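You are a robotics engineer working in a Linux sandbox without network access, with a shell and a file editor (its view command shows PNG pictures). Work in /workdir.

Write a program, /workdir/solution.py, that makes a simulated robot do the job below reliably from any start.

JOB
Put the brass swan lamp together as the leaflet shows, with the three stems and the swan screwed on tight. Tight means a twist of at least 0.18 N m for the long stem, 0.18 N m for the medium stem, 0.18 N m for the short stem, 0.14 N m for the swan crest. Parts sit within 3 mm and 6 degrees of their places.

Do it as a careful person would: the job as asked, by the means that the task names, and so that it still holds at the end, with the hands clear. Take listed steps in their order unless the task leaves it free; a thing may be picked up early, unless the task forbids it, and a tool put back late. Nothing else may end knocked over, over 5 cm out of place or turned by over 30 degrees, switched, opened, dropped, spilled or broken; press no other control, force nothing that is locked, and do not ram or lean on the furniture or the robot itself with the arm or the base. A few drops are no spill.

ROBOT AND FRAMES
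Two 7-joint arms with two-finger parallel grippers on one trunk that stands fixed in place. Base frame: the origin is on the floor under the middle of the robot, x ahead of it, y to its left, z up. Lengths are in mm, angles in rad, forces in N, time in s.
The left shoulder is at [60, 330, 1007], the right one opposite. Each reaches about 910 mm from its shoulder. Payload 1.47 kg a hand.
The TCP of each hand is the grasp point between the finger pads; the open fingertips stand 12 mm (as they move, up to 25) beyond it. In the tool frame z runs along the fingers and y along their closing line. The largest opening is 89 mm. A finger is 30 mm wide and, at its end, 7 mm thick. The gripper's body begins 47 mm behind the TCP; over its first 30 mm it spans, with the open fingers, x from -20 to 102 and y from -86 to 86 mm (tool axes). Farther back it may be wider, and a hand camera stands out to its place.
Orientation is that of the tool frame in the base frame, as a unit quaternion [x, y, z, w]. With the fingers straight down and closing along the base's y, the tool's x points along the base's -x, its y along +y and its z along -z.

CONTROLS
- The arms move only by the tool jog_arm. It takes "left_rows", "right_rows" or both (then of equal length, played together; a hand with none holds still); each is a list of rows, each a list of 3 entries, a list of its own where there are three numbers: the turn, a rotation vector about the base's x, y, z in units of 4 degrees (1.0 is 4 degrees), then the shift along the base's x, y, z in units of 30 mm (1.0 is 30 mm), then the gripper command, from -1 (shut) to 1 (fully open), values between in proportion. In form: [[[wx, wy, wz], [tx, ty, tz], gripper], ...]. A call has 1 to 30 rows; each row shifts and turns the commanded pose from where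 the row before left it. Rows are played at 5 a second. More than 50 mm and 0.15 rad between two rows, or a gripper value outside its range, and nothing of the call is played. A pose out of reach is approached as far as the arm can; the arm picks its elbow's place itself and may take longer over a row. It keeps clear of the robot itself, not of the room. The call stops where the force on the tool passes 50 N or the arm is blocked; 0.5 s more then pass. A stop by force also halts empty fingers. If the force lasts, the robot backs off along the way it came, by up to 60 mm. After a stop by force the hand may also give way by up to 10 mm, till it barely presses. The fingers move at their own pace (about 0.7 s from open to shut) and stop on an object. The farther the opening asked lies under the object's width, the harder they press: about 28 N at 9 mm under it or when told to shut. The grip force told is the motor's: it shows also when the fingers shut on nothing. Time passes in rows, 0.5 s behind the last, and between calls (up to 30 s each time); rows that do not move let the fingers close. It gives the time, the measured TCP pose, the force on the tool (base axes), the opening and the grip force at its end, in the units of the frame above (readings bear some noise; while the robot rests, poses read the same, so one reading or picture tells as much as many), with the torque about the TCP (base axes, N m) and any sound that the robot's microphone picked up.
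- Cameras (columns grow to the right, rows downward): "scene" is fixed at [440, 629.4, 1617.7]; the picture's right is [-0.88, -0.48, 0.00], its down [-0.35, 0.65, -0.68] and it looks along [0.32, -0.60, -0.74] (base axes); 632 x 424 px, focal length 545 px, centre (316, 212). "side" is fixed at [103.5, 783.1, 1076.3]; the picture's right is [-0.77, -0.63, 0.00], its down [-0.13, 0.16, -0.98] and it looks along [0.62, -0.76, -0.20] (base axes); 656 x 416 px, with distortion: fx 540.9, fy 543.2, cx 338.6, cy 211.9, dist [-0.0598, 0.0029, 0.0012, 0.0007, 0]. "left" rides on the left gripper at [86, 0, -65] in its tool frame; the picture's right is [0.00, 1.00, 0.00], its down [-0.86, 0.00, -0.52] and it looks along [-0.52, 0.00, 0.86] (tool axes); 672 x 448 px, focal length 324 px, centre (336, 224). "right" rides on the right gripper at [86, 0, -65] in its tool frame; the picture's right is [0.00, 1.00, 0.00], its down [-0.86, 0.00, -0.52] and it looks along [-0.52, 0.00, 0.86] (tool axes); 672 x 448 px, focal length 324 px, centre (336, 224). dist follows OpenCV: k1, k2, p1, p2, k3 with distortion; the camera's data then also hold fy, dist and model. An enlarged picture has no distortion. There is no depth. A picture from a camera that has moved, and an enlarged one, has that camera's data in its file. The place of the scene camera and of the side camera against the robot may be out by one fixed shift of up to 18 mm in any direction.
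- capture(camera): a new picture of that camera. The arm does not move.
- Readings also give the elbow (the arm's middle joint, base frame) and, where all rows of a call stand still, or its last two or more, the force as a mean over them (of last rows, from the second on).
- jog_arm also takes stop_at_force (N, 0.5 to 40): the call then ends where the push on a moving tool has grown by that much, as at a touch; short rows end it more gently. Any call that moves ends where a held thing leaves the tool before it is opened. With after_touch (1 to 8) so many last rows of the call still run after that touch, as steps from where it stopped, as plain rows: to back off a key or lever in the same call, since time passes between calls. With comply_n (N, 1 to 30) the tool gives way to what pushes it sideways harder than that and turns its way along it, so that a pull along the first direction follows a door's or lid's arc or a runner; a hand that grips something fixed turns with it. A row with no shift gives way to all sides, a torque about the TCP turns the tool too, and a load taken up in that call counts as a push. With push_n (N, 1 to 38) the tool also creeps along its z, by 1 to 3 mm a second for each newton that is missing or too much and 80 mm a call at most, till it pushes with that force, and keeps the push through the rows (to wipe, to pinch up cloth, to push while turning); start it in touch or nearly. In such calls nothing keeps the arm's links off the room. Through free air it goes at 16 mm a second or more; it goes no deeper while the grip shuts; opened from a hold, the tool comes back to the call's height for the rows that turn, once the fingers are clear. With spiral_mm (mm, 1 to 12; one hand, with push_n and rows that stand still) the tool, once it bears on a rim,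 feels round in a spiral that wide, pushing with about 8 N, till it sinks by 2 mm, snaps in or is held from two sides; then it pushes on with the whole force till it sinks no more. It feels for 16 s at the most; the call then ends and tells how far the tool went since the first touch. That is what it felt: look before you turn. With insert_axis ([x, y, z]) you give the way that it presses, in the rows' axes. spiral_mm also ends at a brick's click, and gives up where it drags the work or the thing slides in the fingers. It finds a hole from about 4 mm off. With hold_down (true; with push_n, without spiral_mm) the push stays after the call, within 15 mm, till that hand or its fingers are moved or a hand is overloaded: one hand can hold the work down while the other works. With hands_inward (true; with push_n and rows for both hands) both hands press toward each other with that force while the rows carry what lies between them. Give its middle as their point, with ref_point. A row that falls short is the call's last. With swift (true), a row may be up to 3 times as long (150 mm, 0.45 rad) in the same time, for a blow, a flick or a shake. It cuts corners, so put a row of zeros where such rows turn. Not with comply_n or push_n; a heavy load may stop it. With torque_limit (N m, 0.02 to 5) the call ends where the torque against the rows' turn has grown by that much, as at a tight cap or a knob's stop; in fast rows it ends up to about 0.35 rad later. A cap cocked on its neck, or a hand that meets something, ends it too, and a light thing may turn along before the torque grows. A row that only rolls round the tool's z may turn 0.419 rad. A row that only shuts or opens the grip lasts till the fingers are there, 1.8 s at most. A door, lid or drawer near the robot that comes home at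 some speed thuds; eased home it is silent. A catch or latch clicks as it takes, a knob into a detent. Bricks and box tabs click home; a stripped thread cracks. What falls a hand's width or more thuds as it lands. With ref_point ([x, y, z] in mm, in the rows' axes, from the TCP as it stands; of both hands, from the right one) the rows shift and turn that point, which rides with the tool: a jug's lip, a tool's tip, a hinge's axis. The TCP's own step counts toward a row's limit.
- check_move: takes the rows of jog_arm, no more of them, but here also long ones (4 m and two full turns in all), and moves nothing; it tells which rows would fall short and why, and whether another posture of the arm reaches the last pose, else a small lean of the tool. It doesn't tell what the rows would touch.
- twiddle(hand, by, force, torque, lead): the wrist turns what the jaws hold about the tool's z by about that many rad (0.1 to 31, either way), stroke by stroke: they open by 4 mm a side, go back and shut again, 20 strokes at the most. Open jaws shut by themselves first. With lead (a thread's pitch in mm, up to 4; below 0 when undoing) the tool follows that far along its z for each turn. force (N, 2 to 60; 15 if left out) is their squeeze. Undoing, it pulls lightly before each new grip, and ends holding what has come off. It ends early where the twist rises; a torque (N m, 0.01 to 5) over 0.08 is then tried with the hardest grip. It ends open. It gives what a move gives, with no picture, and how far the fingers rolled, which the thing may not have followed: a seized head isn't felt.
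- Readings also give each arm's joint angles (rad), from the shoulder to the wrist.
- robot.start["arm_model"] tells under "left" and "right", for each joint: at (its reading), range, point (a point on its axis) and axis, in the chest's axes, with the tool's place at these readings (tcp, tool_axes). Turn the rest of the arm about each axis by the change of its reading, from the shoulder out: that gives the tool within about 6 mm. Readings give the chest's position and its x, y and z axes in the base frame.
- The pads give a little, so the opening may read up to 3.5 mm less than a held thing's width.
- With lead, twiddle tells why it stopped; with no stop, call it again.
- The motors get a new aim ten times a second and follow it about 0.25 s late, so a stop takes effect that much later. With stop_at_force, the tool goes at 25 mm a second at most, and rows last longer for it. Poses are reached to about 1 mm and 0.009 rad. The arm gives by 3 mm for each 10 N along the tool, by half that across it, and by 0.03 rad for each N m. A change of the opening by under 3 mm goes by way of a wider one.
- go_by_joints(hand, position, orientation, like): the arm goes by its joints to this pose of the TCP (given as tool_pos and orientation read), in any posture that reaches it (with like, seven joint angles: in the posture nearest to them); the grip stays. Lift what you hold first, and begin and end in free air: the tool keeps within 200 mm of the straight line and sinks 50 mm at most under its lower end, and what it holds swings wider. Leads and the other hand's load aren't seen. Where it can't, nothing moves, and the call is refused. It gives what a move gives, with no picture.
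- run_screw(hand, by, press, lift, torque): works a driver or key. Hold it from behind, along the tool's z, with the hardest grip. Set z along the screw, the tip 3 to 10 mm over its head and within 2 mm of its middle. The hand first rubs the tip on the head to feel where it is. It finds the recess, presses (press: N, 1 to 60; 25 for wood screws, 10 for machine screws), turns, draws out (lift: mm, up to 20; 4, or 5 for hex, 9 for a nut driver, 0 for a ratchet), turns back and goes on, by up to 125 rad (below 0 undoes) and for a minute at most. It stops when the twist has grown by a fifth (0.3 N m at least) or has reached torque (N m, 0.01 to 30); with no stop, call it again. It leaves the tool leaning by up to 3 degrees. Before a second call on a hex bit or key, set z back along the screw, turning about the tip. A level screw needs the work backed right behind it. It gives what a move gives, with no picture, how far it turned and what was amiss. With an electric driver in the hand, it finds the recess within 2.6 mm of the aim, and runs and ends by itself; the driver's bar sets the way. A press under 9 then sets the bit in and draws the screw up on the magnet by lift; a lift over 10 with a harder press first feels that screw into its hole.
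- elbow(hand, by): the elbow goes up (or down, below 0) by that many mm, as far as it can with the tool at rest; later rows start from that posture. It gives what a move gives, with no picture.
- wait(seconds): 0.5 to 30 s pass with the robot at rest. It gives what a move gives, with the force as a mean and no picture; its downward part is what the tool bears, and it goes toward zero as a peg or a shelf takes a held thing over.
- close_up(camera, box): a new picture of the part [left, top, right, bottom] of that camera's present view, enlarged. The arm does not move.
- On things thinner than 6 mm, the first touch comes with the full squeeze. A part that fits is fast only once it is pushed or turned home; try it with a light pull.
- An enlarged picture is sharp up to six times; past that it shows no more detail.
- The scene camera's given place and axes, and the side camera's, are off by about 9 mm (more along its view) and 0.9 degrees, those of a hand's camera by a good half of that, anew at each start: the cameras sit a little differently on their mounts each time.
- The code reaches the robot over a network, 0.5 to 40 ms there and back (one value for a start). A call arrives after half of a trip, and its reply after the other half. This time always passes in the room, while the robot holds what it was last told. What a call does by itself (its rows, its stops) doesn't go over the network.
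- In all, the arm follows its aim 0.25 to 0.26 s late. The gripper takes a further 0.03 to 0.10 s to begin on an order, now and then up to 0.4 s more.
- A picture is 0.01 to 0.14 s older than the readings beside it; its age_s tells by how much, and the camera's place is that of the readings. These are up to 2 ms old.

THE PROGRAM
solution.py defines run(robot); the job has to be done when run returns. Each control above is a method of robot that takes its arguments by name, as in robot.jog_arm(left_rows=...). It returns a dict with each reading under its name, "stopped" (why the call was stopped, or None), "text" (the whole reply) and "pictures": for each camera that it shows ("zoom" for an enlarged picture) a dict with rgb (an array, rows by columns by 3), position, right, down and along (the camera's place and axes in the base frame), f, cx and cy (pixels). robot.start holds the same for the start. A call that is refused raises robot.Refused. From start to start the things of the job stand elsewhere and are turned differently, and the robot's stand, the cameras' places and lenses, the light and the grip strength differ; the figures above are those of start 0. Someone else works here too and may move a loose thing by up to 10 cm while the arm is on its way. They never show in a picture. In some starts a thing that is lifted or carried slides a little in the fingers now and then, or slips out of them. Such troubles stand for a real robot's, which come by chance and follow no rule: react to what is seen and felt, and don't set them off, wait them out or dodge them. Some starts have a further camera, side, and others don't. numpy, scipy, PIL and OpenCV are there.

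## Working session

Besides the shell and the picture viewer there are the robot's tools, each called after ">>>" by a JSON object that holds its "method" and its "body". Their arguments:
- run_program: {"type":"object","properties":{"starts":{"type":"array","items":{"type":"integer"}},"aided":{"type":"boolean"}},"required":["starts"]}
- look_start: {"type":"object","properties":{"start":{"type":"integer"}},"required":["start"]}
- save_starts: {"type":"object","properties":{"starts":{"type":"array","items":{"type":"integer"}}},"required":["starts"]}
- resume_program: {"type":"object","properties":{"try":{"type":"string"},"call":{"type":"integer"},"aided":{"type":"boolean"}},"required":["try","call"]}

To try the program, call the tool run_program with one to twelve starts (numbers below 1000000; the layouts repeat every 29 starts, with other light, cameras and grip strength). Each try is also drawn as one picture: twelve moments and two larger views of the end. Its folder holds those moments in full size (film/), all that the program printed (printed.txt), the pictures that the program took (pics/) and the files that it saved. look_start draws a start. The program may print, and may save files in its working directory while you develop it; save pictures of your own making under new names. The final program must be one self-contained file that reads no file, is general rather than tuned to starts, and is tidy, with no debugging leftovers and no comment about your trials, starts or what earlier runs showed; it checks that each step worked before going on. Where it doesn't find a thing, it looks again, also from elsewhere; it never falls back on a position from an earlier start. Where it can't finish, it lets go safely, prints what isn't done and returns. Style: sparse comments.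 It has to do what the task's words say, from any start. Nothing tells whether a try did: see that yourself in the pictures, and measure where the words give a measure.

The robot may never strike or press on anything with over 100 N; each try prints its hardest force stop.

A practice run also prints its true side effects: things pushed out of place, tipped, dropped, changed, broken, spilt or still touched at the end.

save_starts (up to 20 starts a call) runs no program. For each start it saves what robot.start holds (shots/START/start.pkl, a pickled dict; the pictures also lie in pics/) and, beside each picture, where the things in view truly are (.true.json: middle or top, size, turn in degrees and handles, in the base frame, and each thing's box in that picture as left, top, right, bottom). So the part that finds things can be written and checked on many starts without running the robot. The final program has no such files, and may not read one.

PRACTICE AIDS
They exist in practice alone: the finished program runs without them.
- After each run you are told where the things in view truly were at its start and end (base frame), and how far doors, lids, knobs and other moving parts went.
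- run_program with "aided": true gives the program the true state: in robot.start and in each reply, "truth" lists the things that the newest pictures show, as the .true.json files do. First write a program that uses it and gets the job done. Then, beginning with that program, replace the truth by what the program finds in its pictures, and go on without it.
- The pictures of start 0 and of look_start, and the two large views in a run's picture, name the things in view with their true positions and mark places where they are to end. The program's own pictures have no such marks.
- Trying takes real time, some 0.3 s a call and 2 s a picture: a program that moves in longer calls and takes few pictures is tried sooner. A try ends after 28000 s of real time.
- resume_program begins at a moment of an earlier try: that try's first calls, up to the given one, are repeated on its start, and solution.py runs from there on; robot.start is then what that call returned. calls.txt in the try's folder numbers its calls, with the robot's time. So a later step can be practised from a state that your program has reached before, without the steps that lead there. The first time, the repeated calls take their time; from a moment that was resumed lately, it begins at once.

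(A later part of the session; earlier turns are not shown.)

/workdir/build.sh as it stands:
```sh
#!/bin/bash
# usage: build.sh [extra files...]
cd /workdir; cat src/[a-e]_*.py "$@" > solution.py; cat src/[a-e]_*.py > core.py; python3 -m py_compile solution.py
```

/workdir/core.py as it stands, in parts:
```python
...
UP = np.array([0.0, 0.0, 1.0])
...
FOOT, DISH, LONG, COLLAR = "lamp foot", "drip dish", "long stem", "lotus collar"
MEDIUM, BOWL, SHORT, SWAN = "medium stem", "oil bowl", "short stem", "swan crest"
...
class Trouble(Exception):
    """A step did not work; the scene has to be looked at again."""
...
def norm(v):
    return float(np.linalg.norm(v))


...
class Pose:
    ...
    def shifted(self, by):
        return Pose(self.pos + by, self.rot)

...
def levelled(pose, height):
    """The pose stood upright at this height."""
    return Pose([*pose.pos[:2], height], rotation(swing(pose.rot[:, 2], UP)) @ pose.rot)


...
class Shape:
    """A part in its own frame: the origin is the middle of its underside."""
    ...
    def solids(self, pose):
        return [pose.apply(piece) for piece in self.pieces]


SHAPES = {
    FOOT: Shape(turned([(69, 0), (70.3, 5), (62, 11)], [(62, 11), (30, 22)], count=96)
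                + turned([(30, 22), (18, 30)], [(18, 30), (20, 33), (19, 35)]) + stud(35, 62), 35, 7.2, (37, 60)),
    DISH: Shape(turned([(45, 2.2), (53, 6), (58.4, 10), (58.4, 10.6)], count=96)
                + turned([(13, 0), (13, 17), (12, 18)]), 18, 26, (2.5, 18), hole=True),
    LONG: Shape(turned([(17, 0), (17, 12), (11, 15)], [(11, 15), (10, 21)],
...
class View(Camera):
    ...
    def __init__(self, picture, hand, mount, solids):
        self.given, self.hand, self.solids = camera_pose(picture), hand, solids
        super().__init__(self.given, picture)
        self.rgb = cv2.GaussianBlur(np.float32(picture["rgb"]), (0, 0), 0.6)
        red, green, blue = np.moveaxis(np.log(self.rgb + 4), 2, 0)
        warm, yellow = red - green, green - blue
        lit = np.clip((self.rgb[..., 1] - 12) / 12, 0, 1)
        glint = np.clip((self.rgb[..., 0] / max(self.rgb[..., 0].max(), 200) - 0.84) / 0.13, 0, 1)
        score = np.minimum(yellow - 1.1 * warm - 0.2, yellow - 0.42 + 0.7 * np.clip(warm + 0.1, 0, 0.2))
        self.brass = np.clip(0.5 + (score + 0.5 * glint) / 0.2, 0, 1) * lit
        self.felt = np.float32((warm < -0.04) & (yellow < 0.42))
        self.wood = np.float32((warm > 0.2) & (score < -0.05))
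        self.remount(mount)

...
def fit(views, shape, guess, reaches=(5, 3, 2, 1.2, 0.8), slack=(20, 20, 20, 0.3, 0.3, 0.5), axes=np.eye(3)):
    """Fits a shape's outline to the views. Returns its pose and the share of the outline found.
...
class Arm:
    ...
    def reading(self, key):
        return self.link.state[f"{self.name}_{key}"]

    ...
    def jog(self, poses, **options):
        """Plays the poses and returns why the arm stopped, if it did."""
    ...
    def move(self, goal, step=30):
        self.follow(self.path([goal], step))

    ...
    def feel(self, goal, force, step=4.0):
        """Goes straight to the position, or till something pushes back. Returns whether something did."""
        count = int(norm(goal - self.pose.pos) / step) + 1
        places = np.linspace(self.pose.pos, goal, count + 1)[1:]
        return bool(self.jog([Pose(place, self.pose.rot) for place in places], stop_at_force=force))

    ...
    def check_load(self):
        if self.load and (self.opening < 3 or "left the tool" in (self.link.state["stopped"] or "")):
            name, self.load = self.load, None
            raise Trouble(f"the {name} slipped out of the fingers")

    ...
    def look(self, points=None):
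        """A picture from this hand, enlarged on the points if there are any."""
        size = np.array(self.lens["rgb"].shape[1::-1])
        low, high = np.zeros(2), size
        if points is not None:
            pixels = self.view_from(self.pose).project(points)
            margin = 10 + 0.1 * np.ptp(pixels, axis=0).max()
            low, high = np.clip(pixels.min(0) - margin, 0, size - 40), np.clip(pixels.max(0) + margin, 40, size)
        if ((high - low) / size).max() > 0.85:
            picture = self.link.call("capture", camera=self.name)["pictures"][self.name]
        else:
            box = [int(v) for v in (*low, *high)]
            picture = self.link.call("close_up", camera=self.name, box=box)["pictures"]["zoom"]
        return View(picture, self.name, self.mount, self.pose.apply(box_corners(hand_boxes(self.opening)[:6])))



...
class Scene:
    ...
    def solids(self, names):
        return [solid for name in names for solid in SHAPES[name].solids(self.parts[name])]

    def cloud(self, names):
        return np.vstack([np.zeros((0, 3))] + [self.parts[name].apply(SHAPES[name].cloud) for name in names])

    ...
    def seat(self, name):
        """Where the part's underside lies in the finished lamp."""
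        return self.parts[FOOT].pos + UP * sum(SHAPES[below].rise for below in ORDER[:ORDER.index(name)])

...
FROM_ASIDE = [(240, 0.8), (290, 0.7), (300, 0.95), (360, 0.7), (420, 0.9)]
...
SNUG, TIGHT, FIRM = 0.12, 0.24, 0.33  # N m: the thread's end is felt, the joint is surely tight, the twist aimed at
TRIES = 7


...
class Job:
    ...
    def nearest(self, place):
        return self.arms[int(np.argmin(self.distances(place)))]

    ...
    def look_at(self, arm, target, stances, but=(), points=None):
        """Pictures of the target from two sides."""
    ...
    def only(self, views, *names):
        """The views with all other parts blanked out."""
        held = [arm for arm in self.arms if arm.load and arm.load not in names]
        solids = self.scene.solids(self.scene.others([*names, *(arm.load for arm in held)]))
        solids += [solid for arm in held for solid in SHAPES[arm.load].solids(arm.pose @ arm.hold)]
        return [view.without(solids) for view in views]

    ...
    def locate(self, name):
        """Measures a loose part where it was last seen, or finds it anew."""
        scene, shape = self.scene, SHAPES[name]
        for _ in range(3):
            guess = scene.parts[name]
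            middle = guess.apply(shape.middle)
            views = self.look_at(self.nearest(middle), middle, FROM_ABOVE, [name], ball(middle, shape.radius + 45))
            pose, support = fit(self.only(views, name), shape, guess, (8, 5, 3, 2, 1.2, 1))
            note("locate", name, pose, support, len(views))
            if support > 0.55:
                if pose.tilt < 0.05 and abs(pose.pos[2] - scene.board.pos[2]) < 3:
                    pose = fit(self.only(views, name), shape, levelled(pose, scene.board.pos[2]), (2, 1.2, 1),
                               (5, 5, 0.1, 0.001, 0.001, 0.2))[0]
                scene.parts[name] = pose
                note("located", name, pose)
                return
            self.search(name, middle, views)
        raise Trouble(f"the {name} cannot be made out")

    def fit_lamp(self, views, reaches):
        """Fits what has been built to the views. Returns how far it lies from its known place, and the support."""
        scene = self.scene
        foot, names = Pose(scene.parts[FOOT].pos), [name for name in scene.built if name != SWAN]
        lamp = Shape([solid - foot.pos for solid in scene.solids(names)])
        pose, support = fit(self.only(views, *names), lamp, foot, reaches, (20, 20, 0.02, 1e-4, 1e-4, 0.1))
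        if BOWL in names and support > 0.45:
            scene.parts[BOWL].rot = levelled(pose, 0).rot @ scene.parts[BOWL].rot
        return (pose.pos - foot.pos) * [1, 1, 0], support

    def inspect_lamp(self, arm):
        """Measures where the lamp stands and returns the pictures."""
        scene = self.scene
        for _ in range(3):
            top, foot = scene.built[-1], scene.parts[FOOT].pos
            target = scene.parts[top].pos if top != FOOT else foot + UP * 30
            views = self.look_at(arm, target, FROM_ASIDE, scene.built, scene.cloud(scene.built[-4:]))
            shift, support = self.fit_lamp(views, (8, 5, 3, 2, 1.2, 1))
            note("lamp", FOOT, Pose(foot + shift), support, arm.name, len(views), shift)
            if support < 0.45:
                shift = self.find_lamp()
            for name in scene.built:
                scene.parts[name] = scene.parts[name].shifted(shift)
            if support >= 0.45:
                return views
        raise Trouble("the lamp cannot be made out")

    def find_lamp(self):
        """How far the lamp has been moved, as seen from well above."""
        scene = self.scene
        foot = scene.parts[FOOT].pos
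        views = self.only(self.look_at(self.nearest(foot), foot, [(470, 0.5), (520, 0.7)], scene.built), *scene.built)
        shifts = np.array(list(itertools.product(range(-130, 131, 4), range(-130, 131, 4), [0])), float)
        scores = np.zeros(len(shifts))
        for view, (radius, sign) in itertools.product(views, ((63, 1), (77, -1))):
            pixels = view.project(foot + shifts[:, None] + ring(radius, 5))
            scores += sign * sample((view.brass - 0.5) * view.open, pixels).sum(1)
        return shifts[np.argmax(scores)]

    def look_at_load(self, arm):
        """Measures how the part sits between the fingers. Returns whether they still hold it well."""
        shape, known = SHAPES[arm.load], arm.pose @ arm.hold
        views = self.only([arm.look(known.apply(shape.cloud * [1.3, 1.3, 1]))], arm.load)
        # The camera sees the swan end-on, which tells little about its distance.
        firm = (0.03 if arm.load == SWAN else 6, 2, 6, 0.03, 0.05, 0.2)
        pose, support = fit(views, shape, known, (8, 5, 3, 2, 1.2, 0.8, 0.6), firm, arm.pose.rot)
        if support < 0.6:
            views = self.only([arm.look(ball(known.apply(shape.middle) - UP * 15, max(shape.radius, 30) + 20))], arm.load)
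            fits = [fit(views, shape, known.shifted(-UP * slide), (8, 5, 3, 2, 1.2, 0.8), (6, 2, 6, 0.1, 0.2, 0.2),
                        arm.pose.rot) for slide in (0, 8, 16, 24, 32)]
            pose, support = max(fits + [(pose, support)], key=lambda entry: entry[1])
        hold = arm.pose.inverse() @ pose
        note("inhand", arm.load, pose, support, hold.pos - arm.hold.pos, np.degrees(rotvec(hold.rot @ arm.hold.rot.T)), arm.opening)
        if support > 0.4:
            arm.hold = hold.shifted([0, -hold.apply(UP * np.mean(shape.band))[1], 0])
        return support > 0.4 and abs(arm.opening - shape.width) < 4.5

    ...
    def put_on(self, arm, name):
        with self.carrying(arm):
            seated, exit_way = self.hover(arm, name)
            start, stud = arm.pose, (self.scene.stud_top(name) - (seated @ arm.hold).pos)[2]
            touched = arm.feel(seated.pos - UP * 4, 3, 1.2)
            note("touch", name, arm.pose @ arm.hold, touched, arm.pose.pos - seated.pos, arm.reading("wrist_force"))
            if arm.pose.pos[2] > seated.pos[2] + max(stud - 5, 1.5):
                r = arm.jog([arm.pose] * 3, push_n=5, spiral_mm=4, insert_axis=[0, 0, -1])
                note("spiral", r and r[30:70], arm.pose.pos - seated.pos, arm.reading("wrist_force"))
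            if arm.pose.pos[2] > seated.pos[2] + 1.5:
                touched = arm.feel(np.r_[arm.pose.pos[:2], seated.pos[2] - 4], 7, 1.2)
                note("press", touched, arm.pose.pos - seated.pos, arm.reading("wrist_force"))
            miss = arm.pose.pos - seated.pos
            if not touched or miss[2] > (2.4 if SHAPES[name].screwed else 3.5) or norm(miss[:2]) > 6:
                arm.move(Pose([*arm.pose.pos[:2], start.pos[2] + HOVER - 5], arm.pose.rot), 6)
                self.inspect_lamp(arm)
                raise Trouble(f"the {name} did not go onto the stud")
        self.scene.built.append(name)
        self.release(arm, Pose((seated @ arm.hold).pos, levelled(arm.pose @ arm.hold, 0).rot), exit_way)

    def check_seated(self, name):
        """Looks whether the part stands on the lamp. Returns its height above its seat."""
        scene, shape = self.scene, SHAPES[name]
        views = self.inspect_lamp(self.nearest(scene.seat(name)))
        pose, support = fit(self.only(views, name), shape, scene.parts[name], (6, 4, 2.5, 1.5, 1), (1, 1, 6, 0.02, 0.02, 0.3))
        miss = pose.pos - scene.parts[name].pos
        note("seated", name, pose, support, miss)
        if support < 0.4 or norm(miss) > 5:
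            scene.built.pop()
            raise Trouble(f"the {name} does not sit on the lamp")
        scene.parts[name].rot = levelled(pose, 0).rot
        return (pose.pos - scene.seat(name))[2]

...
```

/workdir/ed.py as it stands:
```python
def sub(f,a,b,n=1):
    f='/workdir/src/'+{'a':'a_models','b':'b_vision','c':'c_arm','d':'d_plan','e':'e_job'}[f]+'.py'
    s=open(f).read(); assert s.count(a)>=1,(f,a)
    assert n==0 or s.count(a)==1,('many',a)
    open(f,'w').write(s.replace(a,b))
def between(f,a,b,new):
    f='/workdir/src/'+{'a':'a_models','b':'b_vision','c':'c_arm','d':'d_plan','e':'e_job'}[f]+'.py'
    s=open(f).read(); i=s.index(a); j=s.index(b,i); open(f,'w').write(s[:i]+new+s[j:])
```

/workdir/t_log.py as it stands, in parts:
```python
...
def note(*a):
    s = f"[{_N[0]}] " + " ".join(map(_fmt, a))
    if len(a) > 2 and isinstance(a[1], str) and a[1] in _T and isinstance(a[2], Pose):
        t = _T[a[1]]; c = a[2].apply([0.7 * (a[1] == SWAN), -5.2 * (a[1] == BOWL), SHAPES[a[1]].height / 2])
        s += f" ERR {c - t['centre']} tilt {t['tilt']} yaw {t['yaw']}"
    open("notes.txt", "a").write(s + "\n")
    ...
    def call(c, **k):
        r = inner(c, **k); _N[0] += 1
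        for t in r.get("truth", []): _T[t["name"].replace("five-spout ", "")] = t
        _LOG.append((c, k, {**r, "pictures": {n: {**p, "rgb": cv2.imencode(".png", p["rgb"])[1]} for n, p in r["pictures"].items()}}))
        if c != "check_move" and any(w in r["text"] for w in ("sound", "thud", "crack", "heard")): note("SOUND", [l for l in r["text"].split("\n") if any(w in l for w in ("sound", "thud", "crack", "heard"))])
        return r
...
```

```bash
cd /workdir && python3 - <<'E'
from ed import *
sub('b',".max(), 200)",".max(), 240)")
sub('c','''enlarged on the points if there are any."""
''','''enlarged on the points if there are any."""
        self.link.call("wait", seconds=0.5)
        self.check_load()
''')
sub('e',"abs(pose.pos[2] - scene.board.pos[2]) < 3","abs(pose.pos[2] - scene.board.pos[2]) < 6")
between('e',"            touched = arm.feel(seated.pos - UP * 4, 3, 1.2)","                arm.move(Pose([*arm.pose",'''            arm.feel(seated.pos - UP * 4, 3, 1.2)
            note("touch", name, arm.pose @ arm.hold, arm.pose.pos - seated.pos, arm.reading("wrist_force"))
            if SHAPES[name].screwed or arm.pose.pos[2] > seated.pos[2] + stud - 5:
                r = arm.jog([arm.pose] * 3, push_n=5, spiral_mm=4, insert_axis=[0, 0, -1])
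                note("spiral", r and r[30:90], arm.pose.pos - seated.pos, arm.reading("wrist_force"))
            if arm.pose.pos[2] > seated.pos[2] + 1.5:
                arm.feel(np.r_[arm.pose.pos[:2], seated.pos[2] - 2], 7, 1.2)
                note("press", arm.pose.pos - seated.pos, arm.reading("wrist_force"))
            miss = arm.pose.pos - seated.pos
            if miss[2] > (2.4 if SHAPES[name].screwed else 3.5) or miss[2] < -4 or norm(miss[:2]) > 6:
''')
between('e',"    def fit_lamp(self","    def find_lamp",'''    def fit_lamp(self, views, reaches, unsure=None):
        """Fits what has been built to the views. Returns how far it lies from its known place, and the support."""
        scene = self.scene
        foot, names = Pose(scene.parts[FOOT].pos), [name for name in scene.built if name not in (SWAN, unsure)]
        lamp = Shape([solid - foot.pos for solid in scene.solids(names)])
        pose, support = fit(self.only(views, *names), lamp, foot, reaches, (20, 20, 0.02, 1e-4, 1e-4, 0.1))
        if BOWL in names and support > SEEN:
            scene.parts[BOWL].rot = levelled(pose, 0).rot @ scene.parts[BOWL].rot
        return (pose.pos - foot.pos) * [1, 1, 0], support

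    def inspect_lamp(self, arm, unsure=None):
        """Measures where the lamp stands, leaving out a part that may have come off. Returns the pictures."""
        scene = self.scene
        for _ in range(3):
            top, foot = scene.built[-1], scene.parts[FOOT].pos
            target = scene.parts[top].pos if top != FOOT else foot + UP * 30
            views = self.look_at(arm, target, FROM_ASIDE, scene.built, scene.cloud(scene.built))
            shift, support = self.fit_lamp(views, (8, 5, 3, 2, 1.2, 1), unsure)
            note("lamp", FOOT, Pose(foot + shift), support, arm.name, len(views), shift)
            if support < SEEN:
                shift = self.find_lamp()
            for name in scene.built:
                scene.parts[name] = scene.parts[name].shifted(shift)
            if support >= SEEN:
                return views
        raise Trouble("the lamp cannot be made out")

''')
sub('e',"self.inspect_lamp(self.nearest(scene.seat(name)))","self.inspect_lamp(self.nearest(scene.seat(name)), name)")
sub('e',"support < 0.4 ","support < SEEN ",0)
sub('e',"support > 0.4:","support > SEEN:")
sub('e',"support > 0.4 ","support > SEEN ")
sub('e',"TRIES = 7\n","SEEN = 0.4  # the share of an outline that shows a thing to be there\nTRIES = 7\n")
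E
./build.sh t_log.py
```

```text
(no output)
```

>>> {"method": "run_program", "body": {"starts": [22,7,12,23,28,11,18,21], "aided": true}}

```text
start 22: the program ran to its end; ended at 1108 s after 677 calls; force stops 0; side effects: none; picture: runs/022_start22/film.png
truly, at the start (base frame, mm): lamp foot middle [684.0, -71.0, 789.0], turned -145.0 degrees; drip dish middle [730.0, 98.0, 767.0], turned -91.0 degrees; lotus collar middle [595.0, 189.0, 764.0], turned -91.0 degrees; five-spout oil bowl middle [721.0, -272.0, 769.0], turned -91.0 degrees; long stem middle [824.0, 124.0, 806.0], turned 132.0 degrees; medium stem middle [523.0, 4.0, 801.0], turned 74.0 degrees; short stem middle [594.0, -201.0, 779.0], turned -129.0 degrees; swan crest middle [559.0, -430.0, 785.0], turned -42.0 degrees; green felt board middle [663.0, -81.0, 753.0], turned -91.0 degrees
truly, at the end (base frame, mm): lamp foot middle [567.0, -88.0, 789.0], turned -150.0 degrees; drip dish middle [568.0, -87.0, 802.0], turned 166.0 degrees; lotus collar middle [567.0, -88.0, 892.0], turned -125.0 degrees; five-spout oil bowl middle [562.0, -88.0, 964.0], turned -81.0 degrees; long stem middle [567.0, -88.0, 859.0], turned 94.0 degrees; medium stem middle [567.0, -88.0, 941.0], turned -37.0 degrees; short stem middle [567.0, -88.0, 996.0], turned -115.0 degrees; swan crest middle [566.0, -88.0, 1036.0], turned 9.0 degrees
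Trying again: the lotus collar slipped out of the fingers.
The lamp is assembled and tight.

start 7: the program ran to its end; ended at 1037 s after 661 calls; force stops 0; side effects: none; picture: runs/022_start7/film.png
truly, at the start (base frame, mm): lamp foot middle [704.0, 18.0, 789.0], turned 102.0 degrees; drip dish middle [680.0, 184.0, 767.0], turned -87.0 degrees; lotus collar middle [540.0, 267.0, 764.0], turned -87.0 degrees; five-spout oil bowl middle [693.0, -186.0, 769.0], turned -87.0 degrees; long stem middle [492.0, 94.0, 806.0], turned -68.0 degrees; medium stem middle [556.0, 62.0, 801.0], turned 133.0 degrees; short stem middle [566.0, -370.0, 779.0], turned 42.0 degrees; swan crest middle [617.0, -272.0, 785.0], turned 9.0 degrees; green felt board middle [624.0, 1.0, 753.0], turned -87.0 degrees
truly, at the end (base frame, mm): lamp foot middle [554.0, -61.0, 789.0], turned 105.0 degrees; drip dish middle [554.0, -61.0, 802.0], turned -95.0 degrees; lotus collar middle [553.0, -62.0, 892.0], turned -140.0 degrees; five-spout oil bowl middle [549.0, -62.0, 964.0], turned -75.0 degrees; long stem middle [554.0, -61.0, 859.0], turned -90.0 degrees; medium stem middle [554.0, -61.0, 941.0], turned 69.0 degrees; short stem middle [554.0, -61.0, 996.0], turned 28.0 degrees; swan crest middle [552.0, -62.0, 1036.0], turned 25.0 degrees
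The lamp is assembled and tight.

start 12: the program ran to its end; ended at 1099 s after 666 calls; force stops 0; side effects: none; picture: runs/022_start12/film.png
truly, at the start (base frame, mm): lamp foot middle [637.0, 0.0, 789.0], turned -94.0 degrees; drip dish middle [639.0, 143.0, 767.0], turned -92.0 degrees; lotus collar middle [508.0, 237.0, 764.0], turned -92.0 degrees; five-spout oil bowl middle [622.0, -227.0, 769.0], turned -92.0 degrees; long stem middle [451.0, -87.0, 806.0], turned -95.0 degrees; medium stem middle [721.0, -110.0, 801.0], turned -14.0 degrees; short stem middle [515.0, -18.0, 779.0], turned -120.0 degrees; swan crest middle [445.0, -329.0, 785.0], turned 97.0 degrees; green felt board middle [568.0, -35.0, 753.0], turned -92.0 degrees
truly, at the end (base frame, mm): lamp foot middle [592.0, -73.0, 789.0], turned -91.0 degrees; drip dish middle [593.0, -72.0, 802.0], turned -105.0 degrees; lotus collar middle [592.0, -73.0, 892.0], turned -142.0 degrees; five-spout oil bowl middle [587.0, -73.0, 964.0], turned -99.0 degrees; long stem middle [592.0, -73.0, 859.0], turned -103.0 degrees; medium stem middle [592.0, -73.0, 941.0], turned -59.0 degrees; short stem middle [592.0, -73.0, 996.0], turned -134.0 degrees; swan crest middle [594.0, -73.0, 1036.0], turned -174.0 degrees
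The lamp is assembled and tight.

start 23: the program ran to its end; ended at 1118 s after 735 calls; force stops 0; side effects: none; picture: runs/022_start23/film.png
truly, at the start (base frame, mm): lamp foot middle [656.0, -41.0, 789.0], turned -162.0 degrees; drip dish middle [691.0, 175.0, 767.0], turned -91.0 degrees; lotus collar middle [558.0, 268.0, 764.0], turned -91.0 degrees; five-spout oil bowl middle [676.0, -195.0, 769.0], turned -91.0 degrees; long stem middle [512.0, 142.0, 806.0], turned 51.0 degrees; medium stem middle [780.0, -20.0, 801.0], turned -62.0 degrees; short stem middle [493.0, -106.0, 779.0], turned -85.0 degrees; swan crest middle [716.0, -358.0, 785.0], turned -54.0 degrees; green felt board middle [621.0, -4.0, 753.0], turned -91.0 degrees
truly, at the end (base frame, mm): lamp foot middle [557.0, 8.0, 789.0], turned -161.0 degrees; drip dish middle [557.0, 8.0, 802.0], turned -138.0 degrees; lotus collar middle [557.0, 9.0, 892.0], turned -127.0 degrees; five-spout oil bowl middle [552.0, 11.0, 964.0], turned -121.0 degrees; long stem middle [557.0, 8.0, 859.0], turned 39.0 degrees; medium stem middle [557.0, 8.0, 941.0], turned -87.0 degrees; short stem middle [557.0, 8.0, 996.0], turned -141.0 degrees; swan crest middle [556.0, 8.0, 1036.0], turned 12.0 degrees
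Trying again: the drip dish is no longer where it was.
Trying again: the lotus collar slipped out of the fingers.
The lamp is assembled and tight.

start 28: the program ran to its end; ended at 1095 s after 670 calls; force stops 0; side effects: none; picture: runs/022_start28/film.png
truly, at the start (base frame, mm): lamp foot middle [645.0, 49.0, 789.0], turned -117.0 degrees; drip dish middle [679.0, 248.0, 767.0], turned -89.0 degrees; lotus collar middle [543.0, 336.0, 764.0], turned -89.0 degrees; five-spout oil bowl middle [679.0, -122.0, 769.0], turned -89.0 degrees; long stem middle [569.0, 280.0, 806.0], turned 9.0 degrees; medium stem middle [582.0, 198.0, 801.0], turned 114.0 degrees; short stem middle [511.0, -8.0, 779.0], turned 169.0 degrees; swan crest middle [468.0, -154.0, 785.0], turned 160.0 degrees; green felt board middle [617.0, 67.0, 753.0], turned -89.0 degrees
truly, at the end (base frame, mm): lamp foot middle [515.0, 98.0, 789.0], turned -122.0 degrees; drip dish middle [515.0, 98.0, 802.0], turned -89.0 degrees; lotus collar middle [516.0, 98.0, 892.0], turned -112.0 degrees; five-spout oil bowl middle [510.0, 97.0, 964.0], turned -79.0 degrees; long stem middle [515.0, 98.0, 859.0], turned -3.0 degrees; medium stem middle [515.0, 98.0, 941.0], turned 28.0 degrees; short stem middle [515.0, 98.0, 996.0], turned 138.0 degrees; swan crest middle [516.0, 97.0, 1036.0], turned 129.0 degrees
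The lamp is assembled and tight.

start 11: the program ran to its end; ended at 1080 s after 685 calls; force stops 0; side effects: none; picture: runs/022_start11/film.png
truly, at the start (base frame, mm): lamp foot middle [515.0, 213.0, 789.0], turned 111.0 degrees; drip dish middle [673.0, 310.0, 767.0], turned -88.0 degrees; lotus collar middle [535.0, 395.0, 764.0], turned -88.0 degrees; five-spout oil bowl middle [680.0, -60.0, 769.0], turned -88.0 degrees; long stem middle [505.0, 456.0, 806.0], turned -87.0 degrees; medium stem middle [761.0, -30.0, 801.0], turned 126.0 degrees; short stem middle [714.0, -264.0, 779.0], turned 60.0 degrees; swan crest middle [526.0, 53.0, 785.0], turned 25.0 degrees; green felt board middle [614.0, 128.0, 753.0], turned -88.0 degrees
truly, at the end (base frame, mm): lamp foot middle [516.0, 173.0, 789.0], turned 110.0 degrees; drip dish middle [515.0, 172.0, 802.0], turned -83.0 degrees; lotus collar middle [516.0, 173.0, 892.0], turned -112.0 degrees; five-spout oil bowl middle [512.0, 170.0, 964.0], turned -61.0 degrees; long stem middle [516.0, 173.0, 859.0], turned -169.0 degrees; medium stem middle [516.0, 173.0, 941.0], turned 124.0 degrees; short stem middle [516.0, 173.0, 996.0], turned 88.0 degrees; swan crest middle [514.0, 172.0, 1036.0], turned 21.0 degrees
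Trying again: the oil bowl is no longer where it was.
The lamp is assembled and tight.

start 18: the program ran to its end; ended at 960 s after 638 calls; force stops 0; side effects: none; picture: runs/022_start18/film.png
truly, at the start (base frame, mm): lamp foot middle [599.0, -1.0, 789.0], turned -93.0 degrees; drip dish middle [693.0, 188.0, 767.0], turned -92.0 degrees; lotus collar middle [561.0, 281.0, 764.0], turned -92.0 degrees; five-spout oil bowl middle [677.0, -182.0, 769.0], turned -92.0 degrees; long stem middle [464.0, -128.0, 806.0], turned 131.0 degrees; medium stem middle [765.0, -199.0, 801.0], turned 65.0 degrees; short stem middle [709.0, -332.0, 779.0], turned -12.0 degrees; swan crest middle [782.0, 11.0, 785.0], turned -50.0 degrees; green felt board middle [623.0, 10.0, 753.0], turned -92.0 degrees
truly, at the end (base frame, mm): lamp foot middle [566.0, -23.0, 789.0], turned -94.0 degrees; drip dish middle [567.0, -23.0, 802.0], turned -106.0 degrees; lotus collar middle [567.0, -23.0, 892.0], turned -127.0 degrees; five-spout oil bowl middle [562.0, -23.0, 964.0], turned -92.0 degrees; long stem middle [566.0, -23.0, 859.0], turned 122.0 degrees; medium stem middle [566.0, -23.0, 941.0], turned 63.0 degrees; short stem middle [566.0, -23.0, 996.0], turned -1.0 degrees; swan crest middle [782.0, 11.0, 785.0], turned -50.0 degrees
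Trying again: the oil bowl is no longer where it was.
Trying again: no hand can take the swan crest.
Trying again: no hand can take the swan crest.
Trying again: no hand can take the swan crest.
Trying again: no hand can take the swan crest.
Trying again: no hand can take the swan crest.
Trying again: no hand can take the swan crest.
Stopped: no hand can take the swan crest. Not done: swan crest.

start 21: the program ran to its end; ended at 1124 s after 713 calls; force stops 0; side effects: none; picture: runs/022_start21/film.png
truly, at the start (base frame, mm): lamp foot middle [540.0, 98.0, 789.0], turned -16.0 degrees; drip dish middle [721.0, 358.0, 767.0], turned -90.0 degrees; lotus collar middle [586.0, 447.0, 764.0], turned -90.0 degrees; five-spout oil bowl middle [718.0, -12.0, 769.0], turned -90.0 degrees; long stem middle [697.0, 254.0, 806.0], turned -116.0 degrees; medium stem middle [803.0, 222.0, 801.0], turned 84.0 degrees; short stem middle [594.0, -49.0, 779.0], turned 77.0 degrees; swan crest middle [717.0, -165.0, 785.0], turned 104.0 degrees
truly, at the end (base frame, mm): lamp foot middle [540.0, 96.0, 789.0], turned -22.0 degrees; drip dish middle [540.0, 97.0, 802.0], turned -142.0 degrees; lotus collar middle [541.0, 96.0, 892.0], turned 147.0 degrees; five-spout oil bowl middle [534.0, 96.0, 964.0], turned -92.0 degrees; long stem middle [540.0, 96.0, 859.0], turned 169.0 degrees; medium stem middle [540.0, 96.0, 941.0], turned 33.0 degrees; short stem middle [540.0, 96.0, 996.0], turned 20.0 degrees; swan crest middle [540.0, 98.0, 1036.0], turned -109.0 degrees
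Trying again: the lotus collar slipped out of the fingers.
Trying again: the lotus collar slipped out of the fingers.
The lamp is assembled and tight.
```

```bash
cd /workdir; grep -h -E "seen lamp foot" runs/022*/notes.txt | sed -E 's/.*ERR//'; grep -h -A1 -E "\] touch (long|medium|short|swan)" runs/022*/notes.txt | sed -E 's/<[^>]*>//; s/ERR.*//; s/\([^)]*\)//; s/ +/ /g; s/^\[[0-9]+\] (touch|spiral)//; s/it sank and bears again, or is held from two sides[^[]*/OK/' | grep -v '^--' | paste - - | cut -c1-150
```

```text
 [0.05 0.78 1.03] tilt 0 yaw 111.0
 [-0.08 -0.83  0.67] tilt 0 yaw -94.0
 [0.01 0.25 0.83] tilt 0 yaw -93.0
 [ 0.83 -0.35  1.01] tilt 0 yaw -16.0
 [0.12 0.87 1.75] tilt 0 yaw -145.0
 [-0.56  0.3   0.86] tilt 0 yaw -162.0
 [-0.48 -0.34  1.02] tilt 0 yaw -117.0
 [-0.07 -1.09  1.26] tilt 0 yaw 102.0
 long stem [-0.2 -0.4 -0.63] 	 OK[-0.4 -3.2 -0.03] 
 medium stem [0.36 0.13 0.09] 	 None [ 0.46 0.13 -0.11] 
 short stem [-0.36 -0.73 -0.69] 	 OK[-0.56 -1.03 -0.79] 
 swan crest [ 0.46 -0.4 0.12] 	 OK[ 0.26 -0.7 0.02] 
 long stem [ 0.3 0.74 -0.11] 	 OK[ 0.3 0.64 -0.11] 
 medium stem [-0.33 0.64 -0.97] 	 OK[-0.73 0.64 -1.17] 
 short stem [ 0.86 -0.4 2.36] 	 OK[-0.44 0.3 -0.84] 
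 swan crest [0.55 1.3 0.15] 	 OK[0.75 1.4 0.15] 
 long stem [ 0.44 0.17 -0.43] 	 OK[ 0.44 0.07 -0.53] 
 medium stem [0.93 0.3 0.05] 	 None [ 3.73 -0.7 -1.05] 
 short stem [-0.72 0.03 -0.85] 	 OK[-0.62 0.03 -0.85] 
 long stem [0.31 0.13 0.75] 	 None [ 1.91 -3.77 0.65] 
 medium stem [ 0. 0.08 -0.25] 	 OK[ 0. 0.18 -0.25] 
 short stem [-0.57 0.86 -0.19] 	 OK[-0.47 0.66 -0.19] 
 swan crest [-0.46 -0.54 -0.06] 	 None [-1.36 -0.14 -0.46] 
 long stem [ 0.21 0.27 -0.19] 	 None [ 0.21 1.17 -0.09] 
 medium stem [0.2 0.16 1.69] 	 OK[-0.3 -0.74 -1.21] 
 short stem [-0.35 -0.5 -0.13] 	 OK[-0.35 -0.4 -0.23] 
 swan crest [ 0.4 -0.7 0.19] 	 OK[ 0.5 -0.6 0.09] 
 long stem [-0.31 0.38 -0.25] 	 OK[-0.31 0.28 -0.35] 
 medium stem [0.06 1.41 2. ] 	 OK[ 0.86 0.21 -0.9 ] 
 short stem [ 0.42 -1.09 2.26] 	 OK[ 0.42 0.21 -1.24] 
 swan crest [0.56 0.03 3.57] 	 OK[1.76 0.23 0.57] 
 long stem [ 0.7 -0.21 0.6 ] 	 None [-3.3 0.09 0.5 ] 
 medium stem [0.6 0.25 0.01] 	 OK[0.5 0.35 0.01] 
 short stem [-0.29 -1.07 -1.13] 	 OK[-0.59 -1.47 -1.13] 
 swan crest [ 0.34 0.78 -0.04] 	 OK[ 0.54 0.68 -0.14] 
 long stem [ 0.45 0.02 -0.06] 	 None [-0.85 0.02 -0.26] 
 medium stem [ 1.46 -0.26 2.55] 	 OK[-0.44 0.54 -1.15] 
 short stem [-0.16 0.22 2.15] 	 OK[ 0.54 0.92 -0.75] 
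 swan crest [0.42 1.66 0.51] 	 OK[0.22 1.56 0.51] 
```

```bash
cd /workdir && ls && wc -l src/*.py && cat src/d_plan.py
```

```text
__pycache__
base.py
build.sh
core.py
dev.py
ed.py
lg.py
nt.sh
pics
py
rect.py
runs
shots
show.py
solution.py
src
start0
t_log.py
t_survey.py
texp.py
tmp
tools.py
tr.sh
  198 src/a_models.py
  332 src/b_vision.py
  226 src/c_arm.py
  235 src/d_plan.py
  544 src/e_job.py
 1535 total


# ---------------------------------------------------------------- the scene and what fits into it

BOARD_THICKNESS, PEG_HEIGHT = 18.0, 9.0
HOVER = 14.0


def gap(points, boxes):
    """The least distance from the points to the boxes."""
    outside = np.maximum(np.maximum(boxes[:, :1] - points, points - boxes[:, 1:]), 0)
    return float(np.sqrt(np.einsum("ijk,ijk->ij", outside, outside).min(initial=1e6)))


def line_gap(points, start, end):
    along = np.clip((points - start) @ unit(end - start), 0, norm(end - start))
    return float(np.linalg.norm(points - start - np.outer(along, unit(end - start)), axis=1).min(initial=1e3))


class Scene:
    def __init__(self):
        self.parts = {}
        self.built = [FOOT]
        self.board, self.half = None, None  # the felt's middle and half its depth and width
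        self.pegs, self.fixed = [], np.zeros((0, 3))

    def map_board(self, views, level):
        """Finds the felt's rectangle and the pegs that stand in it."""
        grid = np.dstack([*np.meshgrid(np.arange(150, 1100, 2.0), np.arange(-800, 800, 2.0)), np.full((800, 475), level)])
        views = [view.without(self.solids(self.parts)) for view in views]

        def share(colour, points):
            seen = [sample(np.dstack([getattr(view, colour) * view.open, view.open]), view.project(points)) for view in views]
            hits, count = np.moveaxis(sum(seen), 2, 0)
            return hits / (count + 0.5)

        felt = cv2.morphologyEx(np.uint8(share("felt", grid) > 0.55), cv2.MORPH_OPEN, np.ones((5, 5), np.uint8))
        felt = cv2.morphologyEx(felt, cv2.MORPH_CLOSE, np.ones((25, 25), np.uint8))
        contours = cv2.findContours(felt, cv2.RETR_EXTERNAL, cv2.CHAIN_APPROX_SIMPLE)[0]
        if not contours:
            raise Trouble("the felt board is not in sight")
        column, row = max(contours, key=cv2.contourArea)[:, 0].T
        middle, size, angle = cv2.minAreaRect(np.float32(grid[row, column, :2]))
        self.board = Pose([*middle, level], rotation(UP * wrap(np.radians(angle), np.pi / 2)))
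        self.half = np.sort(size) / 2
        specks = np.uint8((share("wood", grid + UP * PEG_HEIGHT / 2) > 0.6) & (self.inset(grid) > 12))
        centres = np.int32(cv2.connectedComponentsWithStats(specks)[3][1:].round())
        self.pegs = [grid[row, column] for column, row in centres]
        self.pegs += [pose.pos for name, pose in self.parts.items() if SHAPES[name].hole is not None]
        corners = np.array([(1, 1), (1, -1), (-1, -1), (-1, 1), (1, 1)]) * (self.half + 5)
        rim = np.vstack([np.linspace(a, b, 110) for a, b in zip(corners, corners[1:])])
        self.fixed = np.vstack([self.board.apply(np.c_[rim, np.full(len(rim), -2.0)])]
                               + [ring(3, PEG_HEIGHT, 4) + peg for peg in self.pegs])

    def inset(self, points):
        """How far the points lie inside the felt's edge."""
        return (self.half - np.abs(self.board.inverse().apply(points)[..., :2])).min(axis=-1)

    def headroom(self, points):
        """How far the points stay above the table and before the leaflet, which leans back behind the board."""
        back, _, height = self.board.inverse().apply(points).T
        leaflet = np.maximum(self.half[0] + 28 + 0.45 * height - back, height - 262)
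        return float(np.minimum(height + BOARD_THICKNESS * (self.inset(points) < -8), leaflet).min())

    def others(self, names):
        return [name for name in self.parts if name not in names]

    def solids(self, names):
        return [solid for name in names for solid in SHAPES[name].solids(self.parts[name])]

    def cloud(self, names):
        return np.vstack([np.zeros((0, 3))] + [self.parts[name].apply(SHAPES[name].cloud) for name in names])

    def obstacles(self, *but):
        return np.vstack([self.fixed, self.cloud(self.others(but))])

    def seat(self, name):
        """Where the part's underside lies in the finished lamp."""
        return self.parts[FOOT].pos + UP * sum(SHAPES[below].rise for below in ORDER[:ORDER.index(name)])

    def stud_top(self, name):
        below = [part for part in ORDER[:ORDER.index(name)] if SHAPES[part].hole is None][-1]
        return self.seat(below) + UP * SHAPES[below].height

    def clearance(self, arm, pose, opening, obstacles, load=None, hold=None):
        boxes = hand_boxes(opening)
        local = pose.inverse().apply(obstacles)
        wrist, flange = arm.wrist(pose), pose.apply(-UP * WRIST_BACK)
        elbow = arm.elbow(wrist)
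        gaps = [gap(local[(np.abs(local - [20, 0, -130]) < [115, 115, 190]).all(1)], boxes) - 2.5,
                self.headroom(pose.apply(box_corners(boxes).reshape(-1, 3))),
                min(self.headroom([wrist, elbow]), line_gap(obstacles, flange, wrist),
                    line_gap(obstacles, wrist, elbow)) - 55]
        if load:
            x, y, z = (pose @ hold).inverse().apply(obstacles).T
            shape = SHAPES[load]
            gaps.append(np.maximum(np.hypot(x, y) - shape.radius, np.maximum(-z, z - shape.height)).min())
            gaps.append(self.headroom((pose @ hold).apply(shape.cloud)))
        return min(gaps)

    def route(self, arm, goal):
        """Poses that take the hand, and what it holds, to the goal through free air."""
        start, obstacles = arm.pose, self.obstacles(arm.load)

        def room(pose):
            return self.clearance(arm, pose, max(arm.opening, arm.asked), obstacles, arm.load, arm.hold)

        def raised(pose, height):
            return arm.drawn_in(pose.shifted(UP * max(height - pose.pos[2], 0)))

        def detours():
            heights = min(start.pos[2], goal.pos[2]) + np.array([0, 40, 80, 130, 190, 250, 310, 380])
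            heights = sorted([*heights, max(start.pos[2], goal.pos[2])])
            yield []
            for height in heights:
                yield [raised(start, height), raised(goal, height)]
            for height, side, rot in itertools.product(heights, (0, 1, -1, 2, -2), (start.rot, goal.rot)):
                place = self.parts[FOOT].pos - 220 * heading(-0.8 * side * arm.side)
                yield [raised(start, height), arm.drawn_in(Pose([*place[:2], height], rot)), raised(goal, height)]

        ends = [(pose, room(pose)) for pose in (start, goal)]
        for (margin, give), stops in itertools.product(((20, 1), (5, 6)), detours()):
            poses = arm.path([stop for stop in stops if norm(stop.pos - start.pos) > 1] + [goal], 20 if arm.load else 30)
            needed = [min(margin, *(have - give + 0.1 * norm(pose.pos - end.pos) for end, have in ends)) for pose in poses]
            if all(room(pose) > max(need, -2) for pose, need in zip(poses, needed)) and arm.can_follow(poses):
                return poses
        raise Trouble(f"the {arm.name} arm has no free way")

    def viewpoints(self, arm, target, side, stances, but=()):
        """Free tool poses that show the target from the arm's left or right side, best first."""
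        obstacles, screens, found = self.obstacles(arm.load), self.cloud(self.others([arm.load, *but])), []
        for (rank, (distance, slant)), roll in itertools.product(enumerate(stances), (1.57, 1.1, 2.1, 0.65, 2.6)):
            toward = heading(bearing(target - arm.shoulder) + side * roll)
            rot = tool_axes(bearing(toward), max(slant - 0.45, 0) * toward)
            eye = target + distance * (np.cos(slant) * UP - np.sin(slant) * toward)
            pose = Pose(eye - rot @ arm.camera.pos, rot)
            if arm.reaches(pose) and self.clearance(arm, pose, WIDE_OPEN, obstacles, arm.load, arm.hold) > 25:
                hidden = max(0, 1 - line_gap(screens, eye, 1.3 * target - 0.3 * eye) / 45)
                found.append((0.4 * rank + 0.4 * abs(roll - 1.57) + 3 * hidden, pose))
        return [pose for _, pose in sorted(found, key=lambda entry: entry[0])]

    def grasp(self, arm, name, part, rot, obstacles):
        """With the tool turned so against the part: the firmest free grasp, its opening and its firmness."""
        shape, tip = SHAPES[name], finger_reach(SHAPES[name].width)
        band = np.outer(np.linspace(*shape.band, 12), UP)
        shut, options = hand_boxes(shape.width + 1), []
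        for aside, depth in itertools.product((0, -4, 4, -8, 8), (15, 12, 10, 8, 7, 6, 5, 4, 3, 2, 1)):
            tool = Pose(band.mean(0) - rot @ [aside, 0, tip - depth], rot)
            x, _, z = tool.inverse().apply(band).T
            firmness = np.clip(np.minimum(15 - np.abs(x), tip - z), 0, 13).mean() * np.ptp(shape.band)
            options.append((firmness - 0.2 * abs(aside), tool))
        for firmness, tool in sorted(options, key=lambda option: -option[0]):
            pose = part @ tool
            if firmness < 14 or not arm.reaches(pose):
                break
            if shape.screwed:
                fits = gap(tool.inverse().apply(shape.cloud), shut + [[-2, 0, -2], [2, 0, 2]]) > 0
            else:
                fits = tool.apply(box_corners(shut))[..., 2].min() > shape.band[0] + 1.5
            for opening in shape.width + np.array([13] if name == BOWL else [24, 12]) if fits else ():
                if min(self.clearance(arm, pose, width, obstacles) for width in (shape.width, opening)) > 1.5:
                    return pose, opening, firmness
        return None

    def way_out(self, arm, pose, opening, name, part, obstacles):
        """Where the open hand can draw back to from a grasp, so that it is clear of the part."""
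        cloud, back = part.apply(SHAPES[name].cloud), -pose.rot[:, 2]
        slab = np.array([[(-20, -60, -100), (20, 60, 25)]], float)
        for way in (back, UP, unit(back + pose.rot[:, 0]), pose.rot[:, 0], -pose.rot[:, 0]):
            for length in range(10, 130, 10):
                out = pose.shifted(way * length)
                if not arm.spans(out) or self.clearance(arm, out, opening, obstacles) < 1.5:
                    break
                if gap(out.inverse().apply(cloud), slab) > 18:
                    return out
        return None

    def grasps(self, arms, name, part):
        """(arm, grasp, opening, pose to come from) for the part, best first."""
        obstacles, found = self.obstacles(name), []
        if part.tilt > 0.8:
            spins, tilts = bearing(part.rot[2]) + np.array([0, np.pi]), np.arange(0.55, 2.0, 0.15)
        else:
            spins = np.arange(16) * TURN / 16 if name != SWAN else np.add.outer([0, np.pi], [0, 0.2, -0.2]).ravel()
            tilts = np.array([0, 0.13, 0.26, 0.39, 0.52, 0.7])
        for arm, spin, tilt in itertools.product(arms, spins, np.unique([tilts, -tilts])):
            rot = rotation(UP * spin) @ rotation([0, tilt, 0]) @ POINT_DOWN
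            rough = part @ Pose(UP * SHAPES[name].band[0], rot)
            grasp = rough.rot[2, 2] < -0.5 and arm.reaches(rough) and self.grasp(arm, name, part, rot, obstacles)
            if grasp:
                pose, opening, firmness = grasp
                cost = 3 * abs(tilt) + 40 / firmness + 20 / opening + self.strain(arm, pose, opening, obstacles)
                rising = min(self.clearance(arm, pose.shifted(UP * h), opening, obstacles) for h in (20, 40, 70))
                cost += max(0, 1 - rising / 12) + (2 * abs(np.sin(spin)) if name == SWAN else 0)
                if rising > 2:
                    found.append((cost, arm, pose, opening))
        for _, arm, pose, opening in sorted(found, key=lambda entry: entry[0]):
            out = self.way_out(arm, pose, opening, name, part, obstacles)
            if out:
                yield arm, pose, opening, out

    def strain(self, arm, pose, opening, obstacles):
        """A cost for a pose that is awkward for the arm or brings it near to other things."""
        lean, outward = yaw_and_lean(pose.rot)[1], heading(arm.outward(pose))[:2]
        stretch = max(norm(arm.wrist(pose) - arm.shoulder) - 590, 0) / 100
        crowd = max(0, 1 - gap(pose.inverse().apply(obstacles[::3]), hand_boxes(opening)) / 30)
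        return 0.08 * (arm.roll(pose) - np.pi) ** 2 + 2 * (norm(lean) - lean @ outward) + stretch + crowd

    def placings(self, arm, name, hold, targets, lift, opening):
        """(pose, pose above it, way out) that set the held part at one of the targets, best first."""
        obstacles, found = self.obstacles(name), []
        for target in targets:
            pose = target @ hold.inverse()
            above = pose.shifted(UP * lift)
            if arm.reaches(pose) and arm.reaches(above):
                found.append((self.strain(arm, above, opening, obstacles), target, pose, above))
        for _, target, pose, above in sorted(found, key=lambda entry: entry[0]):
            if min(self.clearance(arm, p, opening, obstacles) for p in (pose, above)) > 1.5:
                out = self.way_out(arm, pose, opening, name, target, obstacles)
                if out:
                    yield pose, above, out

    def seatings(self, arm, name, hold, opening):
        seat = self.seat(name) + UP * THREAD_DEPTH * SHAPES[name].screwed
        targets = [Pose(seat, rotation(UP * TURN * k / 24)) for k in range(24)]
        return self.placings(arm, name, hold, targets, (self.stud_top(name) - seat)[2] + HOVER, opening)

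    def felt_spots(self, inset, spacing):
        x, y = np.meshgrid(*(np.arange(-half + inset, half - inset, spacing) for half in self.half))
        return self.board.apply(np.c_[x.ravel(), y.ravel(), np.zeros(x.size)])

    def footprints(self, *but):
        """Points on the felt's level beneath the pegs and the other parts."""
        points = np.vstack([self.cloud(self.others(but))] + [ring(4, 0, 6) + peg for peg in self.pegs])
        return np.unique(np.round(points * [1, 1, 0] / 3) * 3, axis=0) + UP * self.board.pos[2]
```

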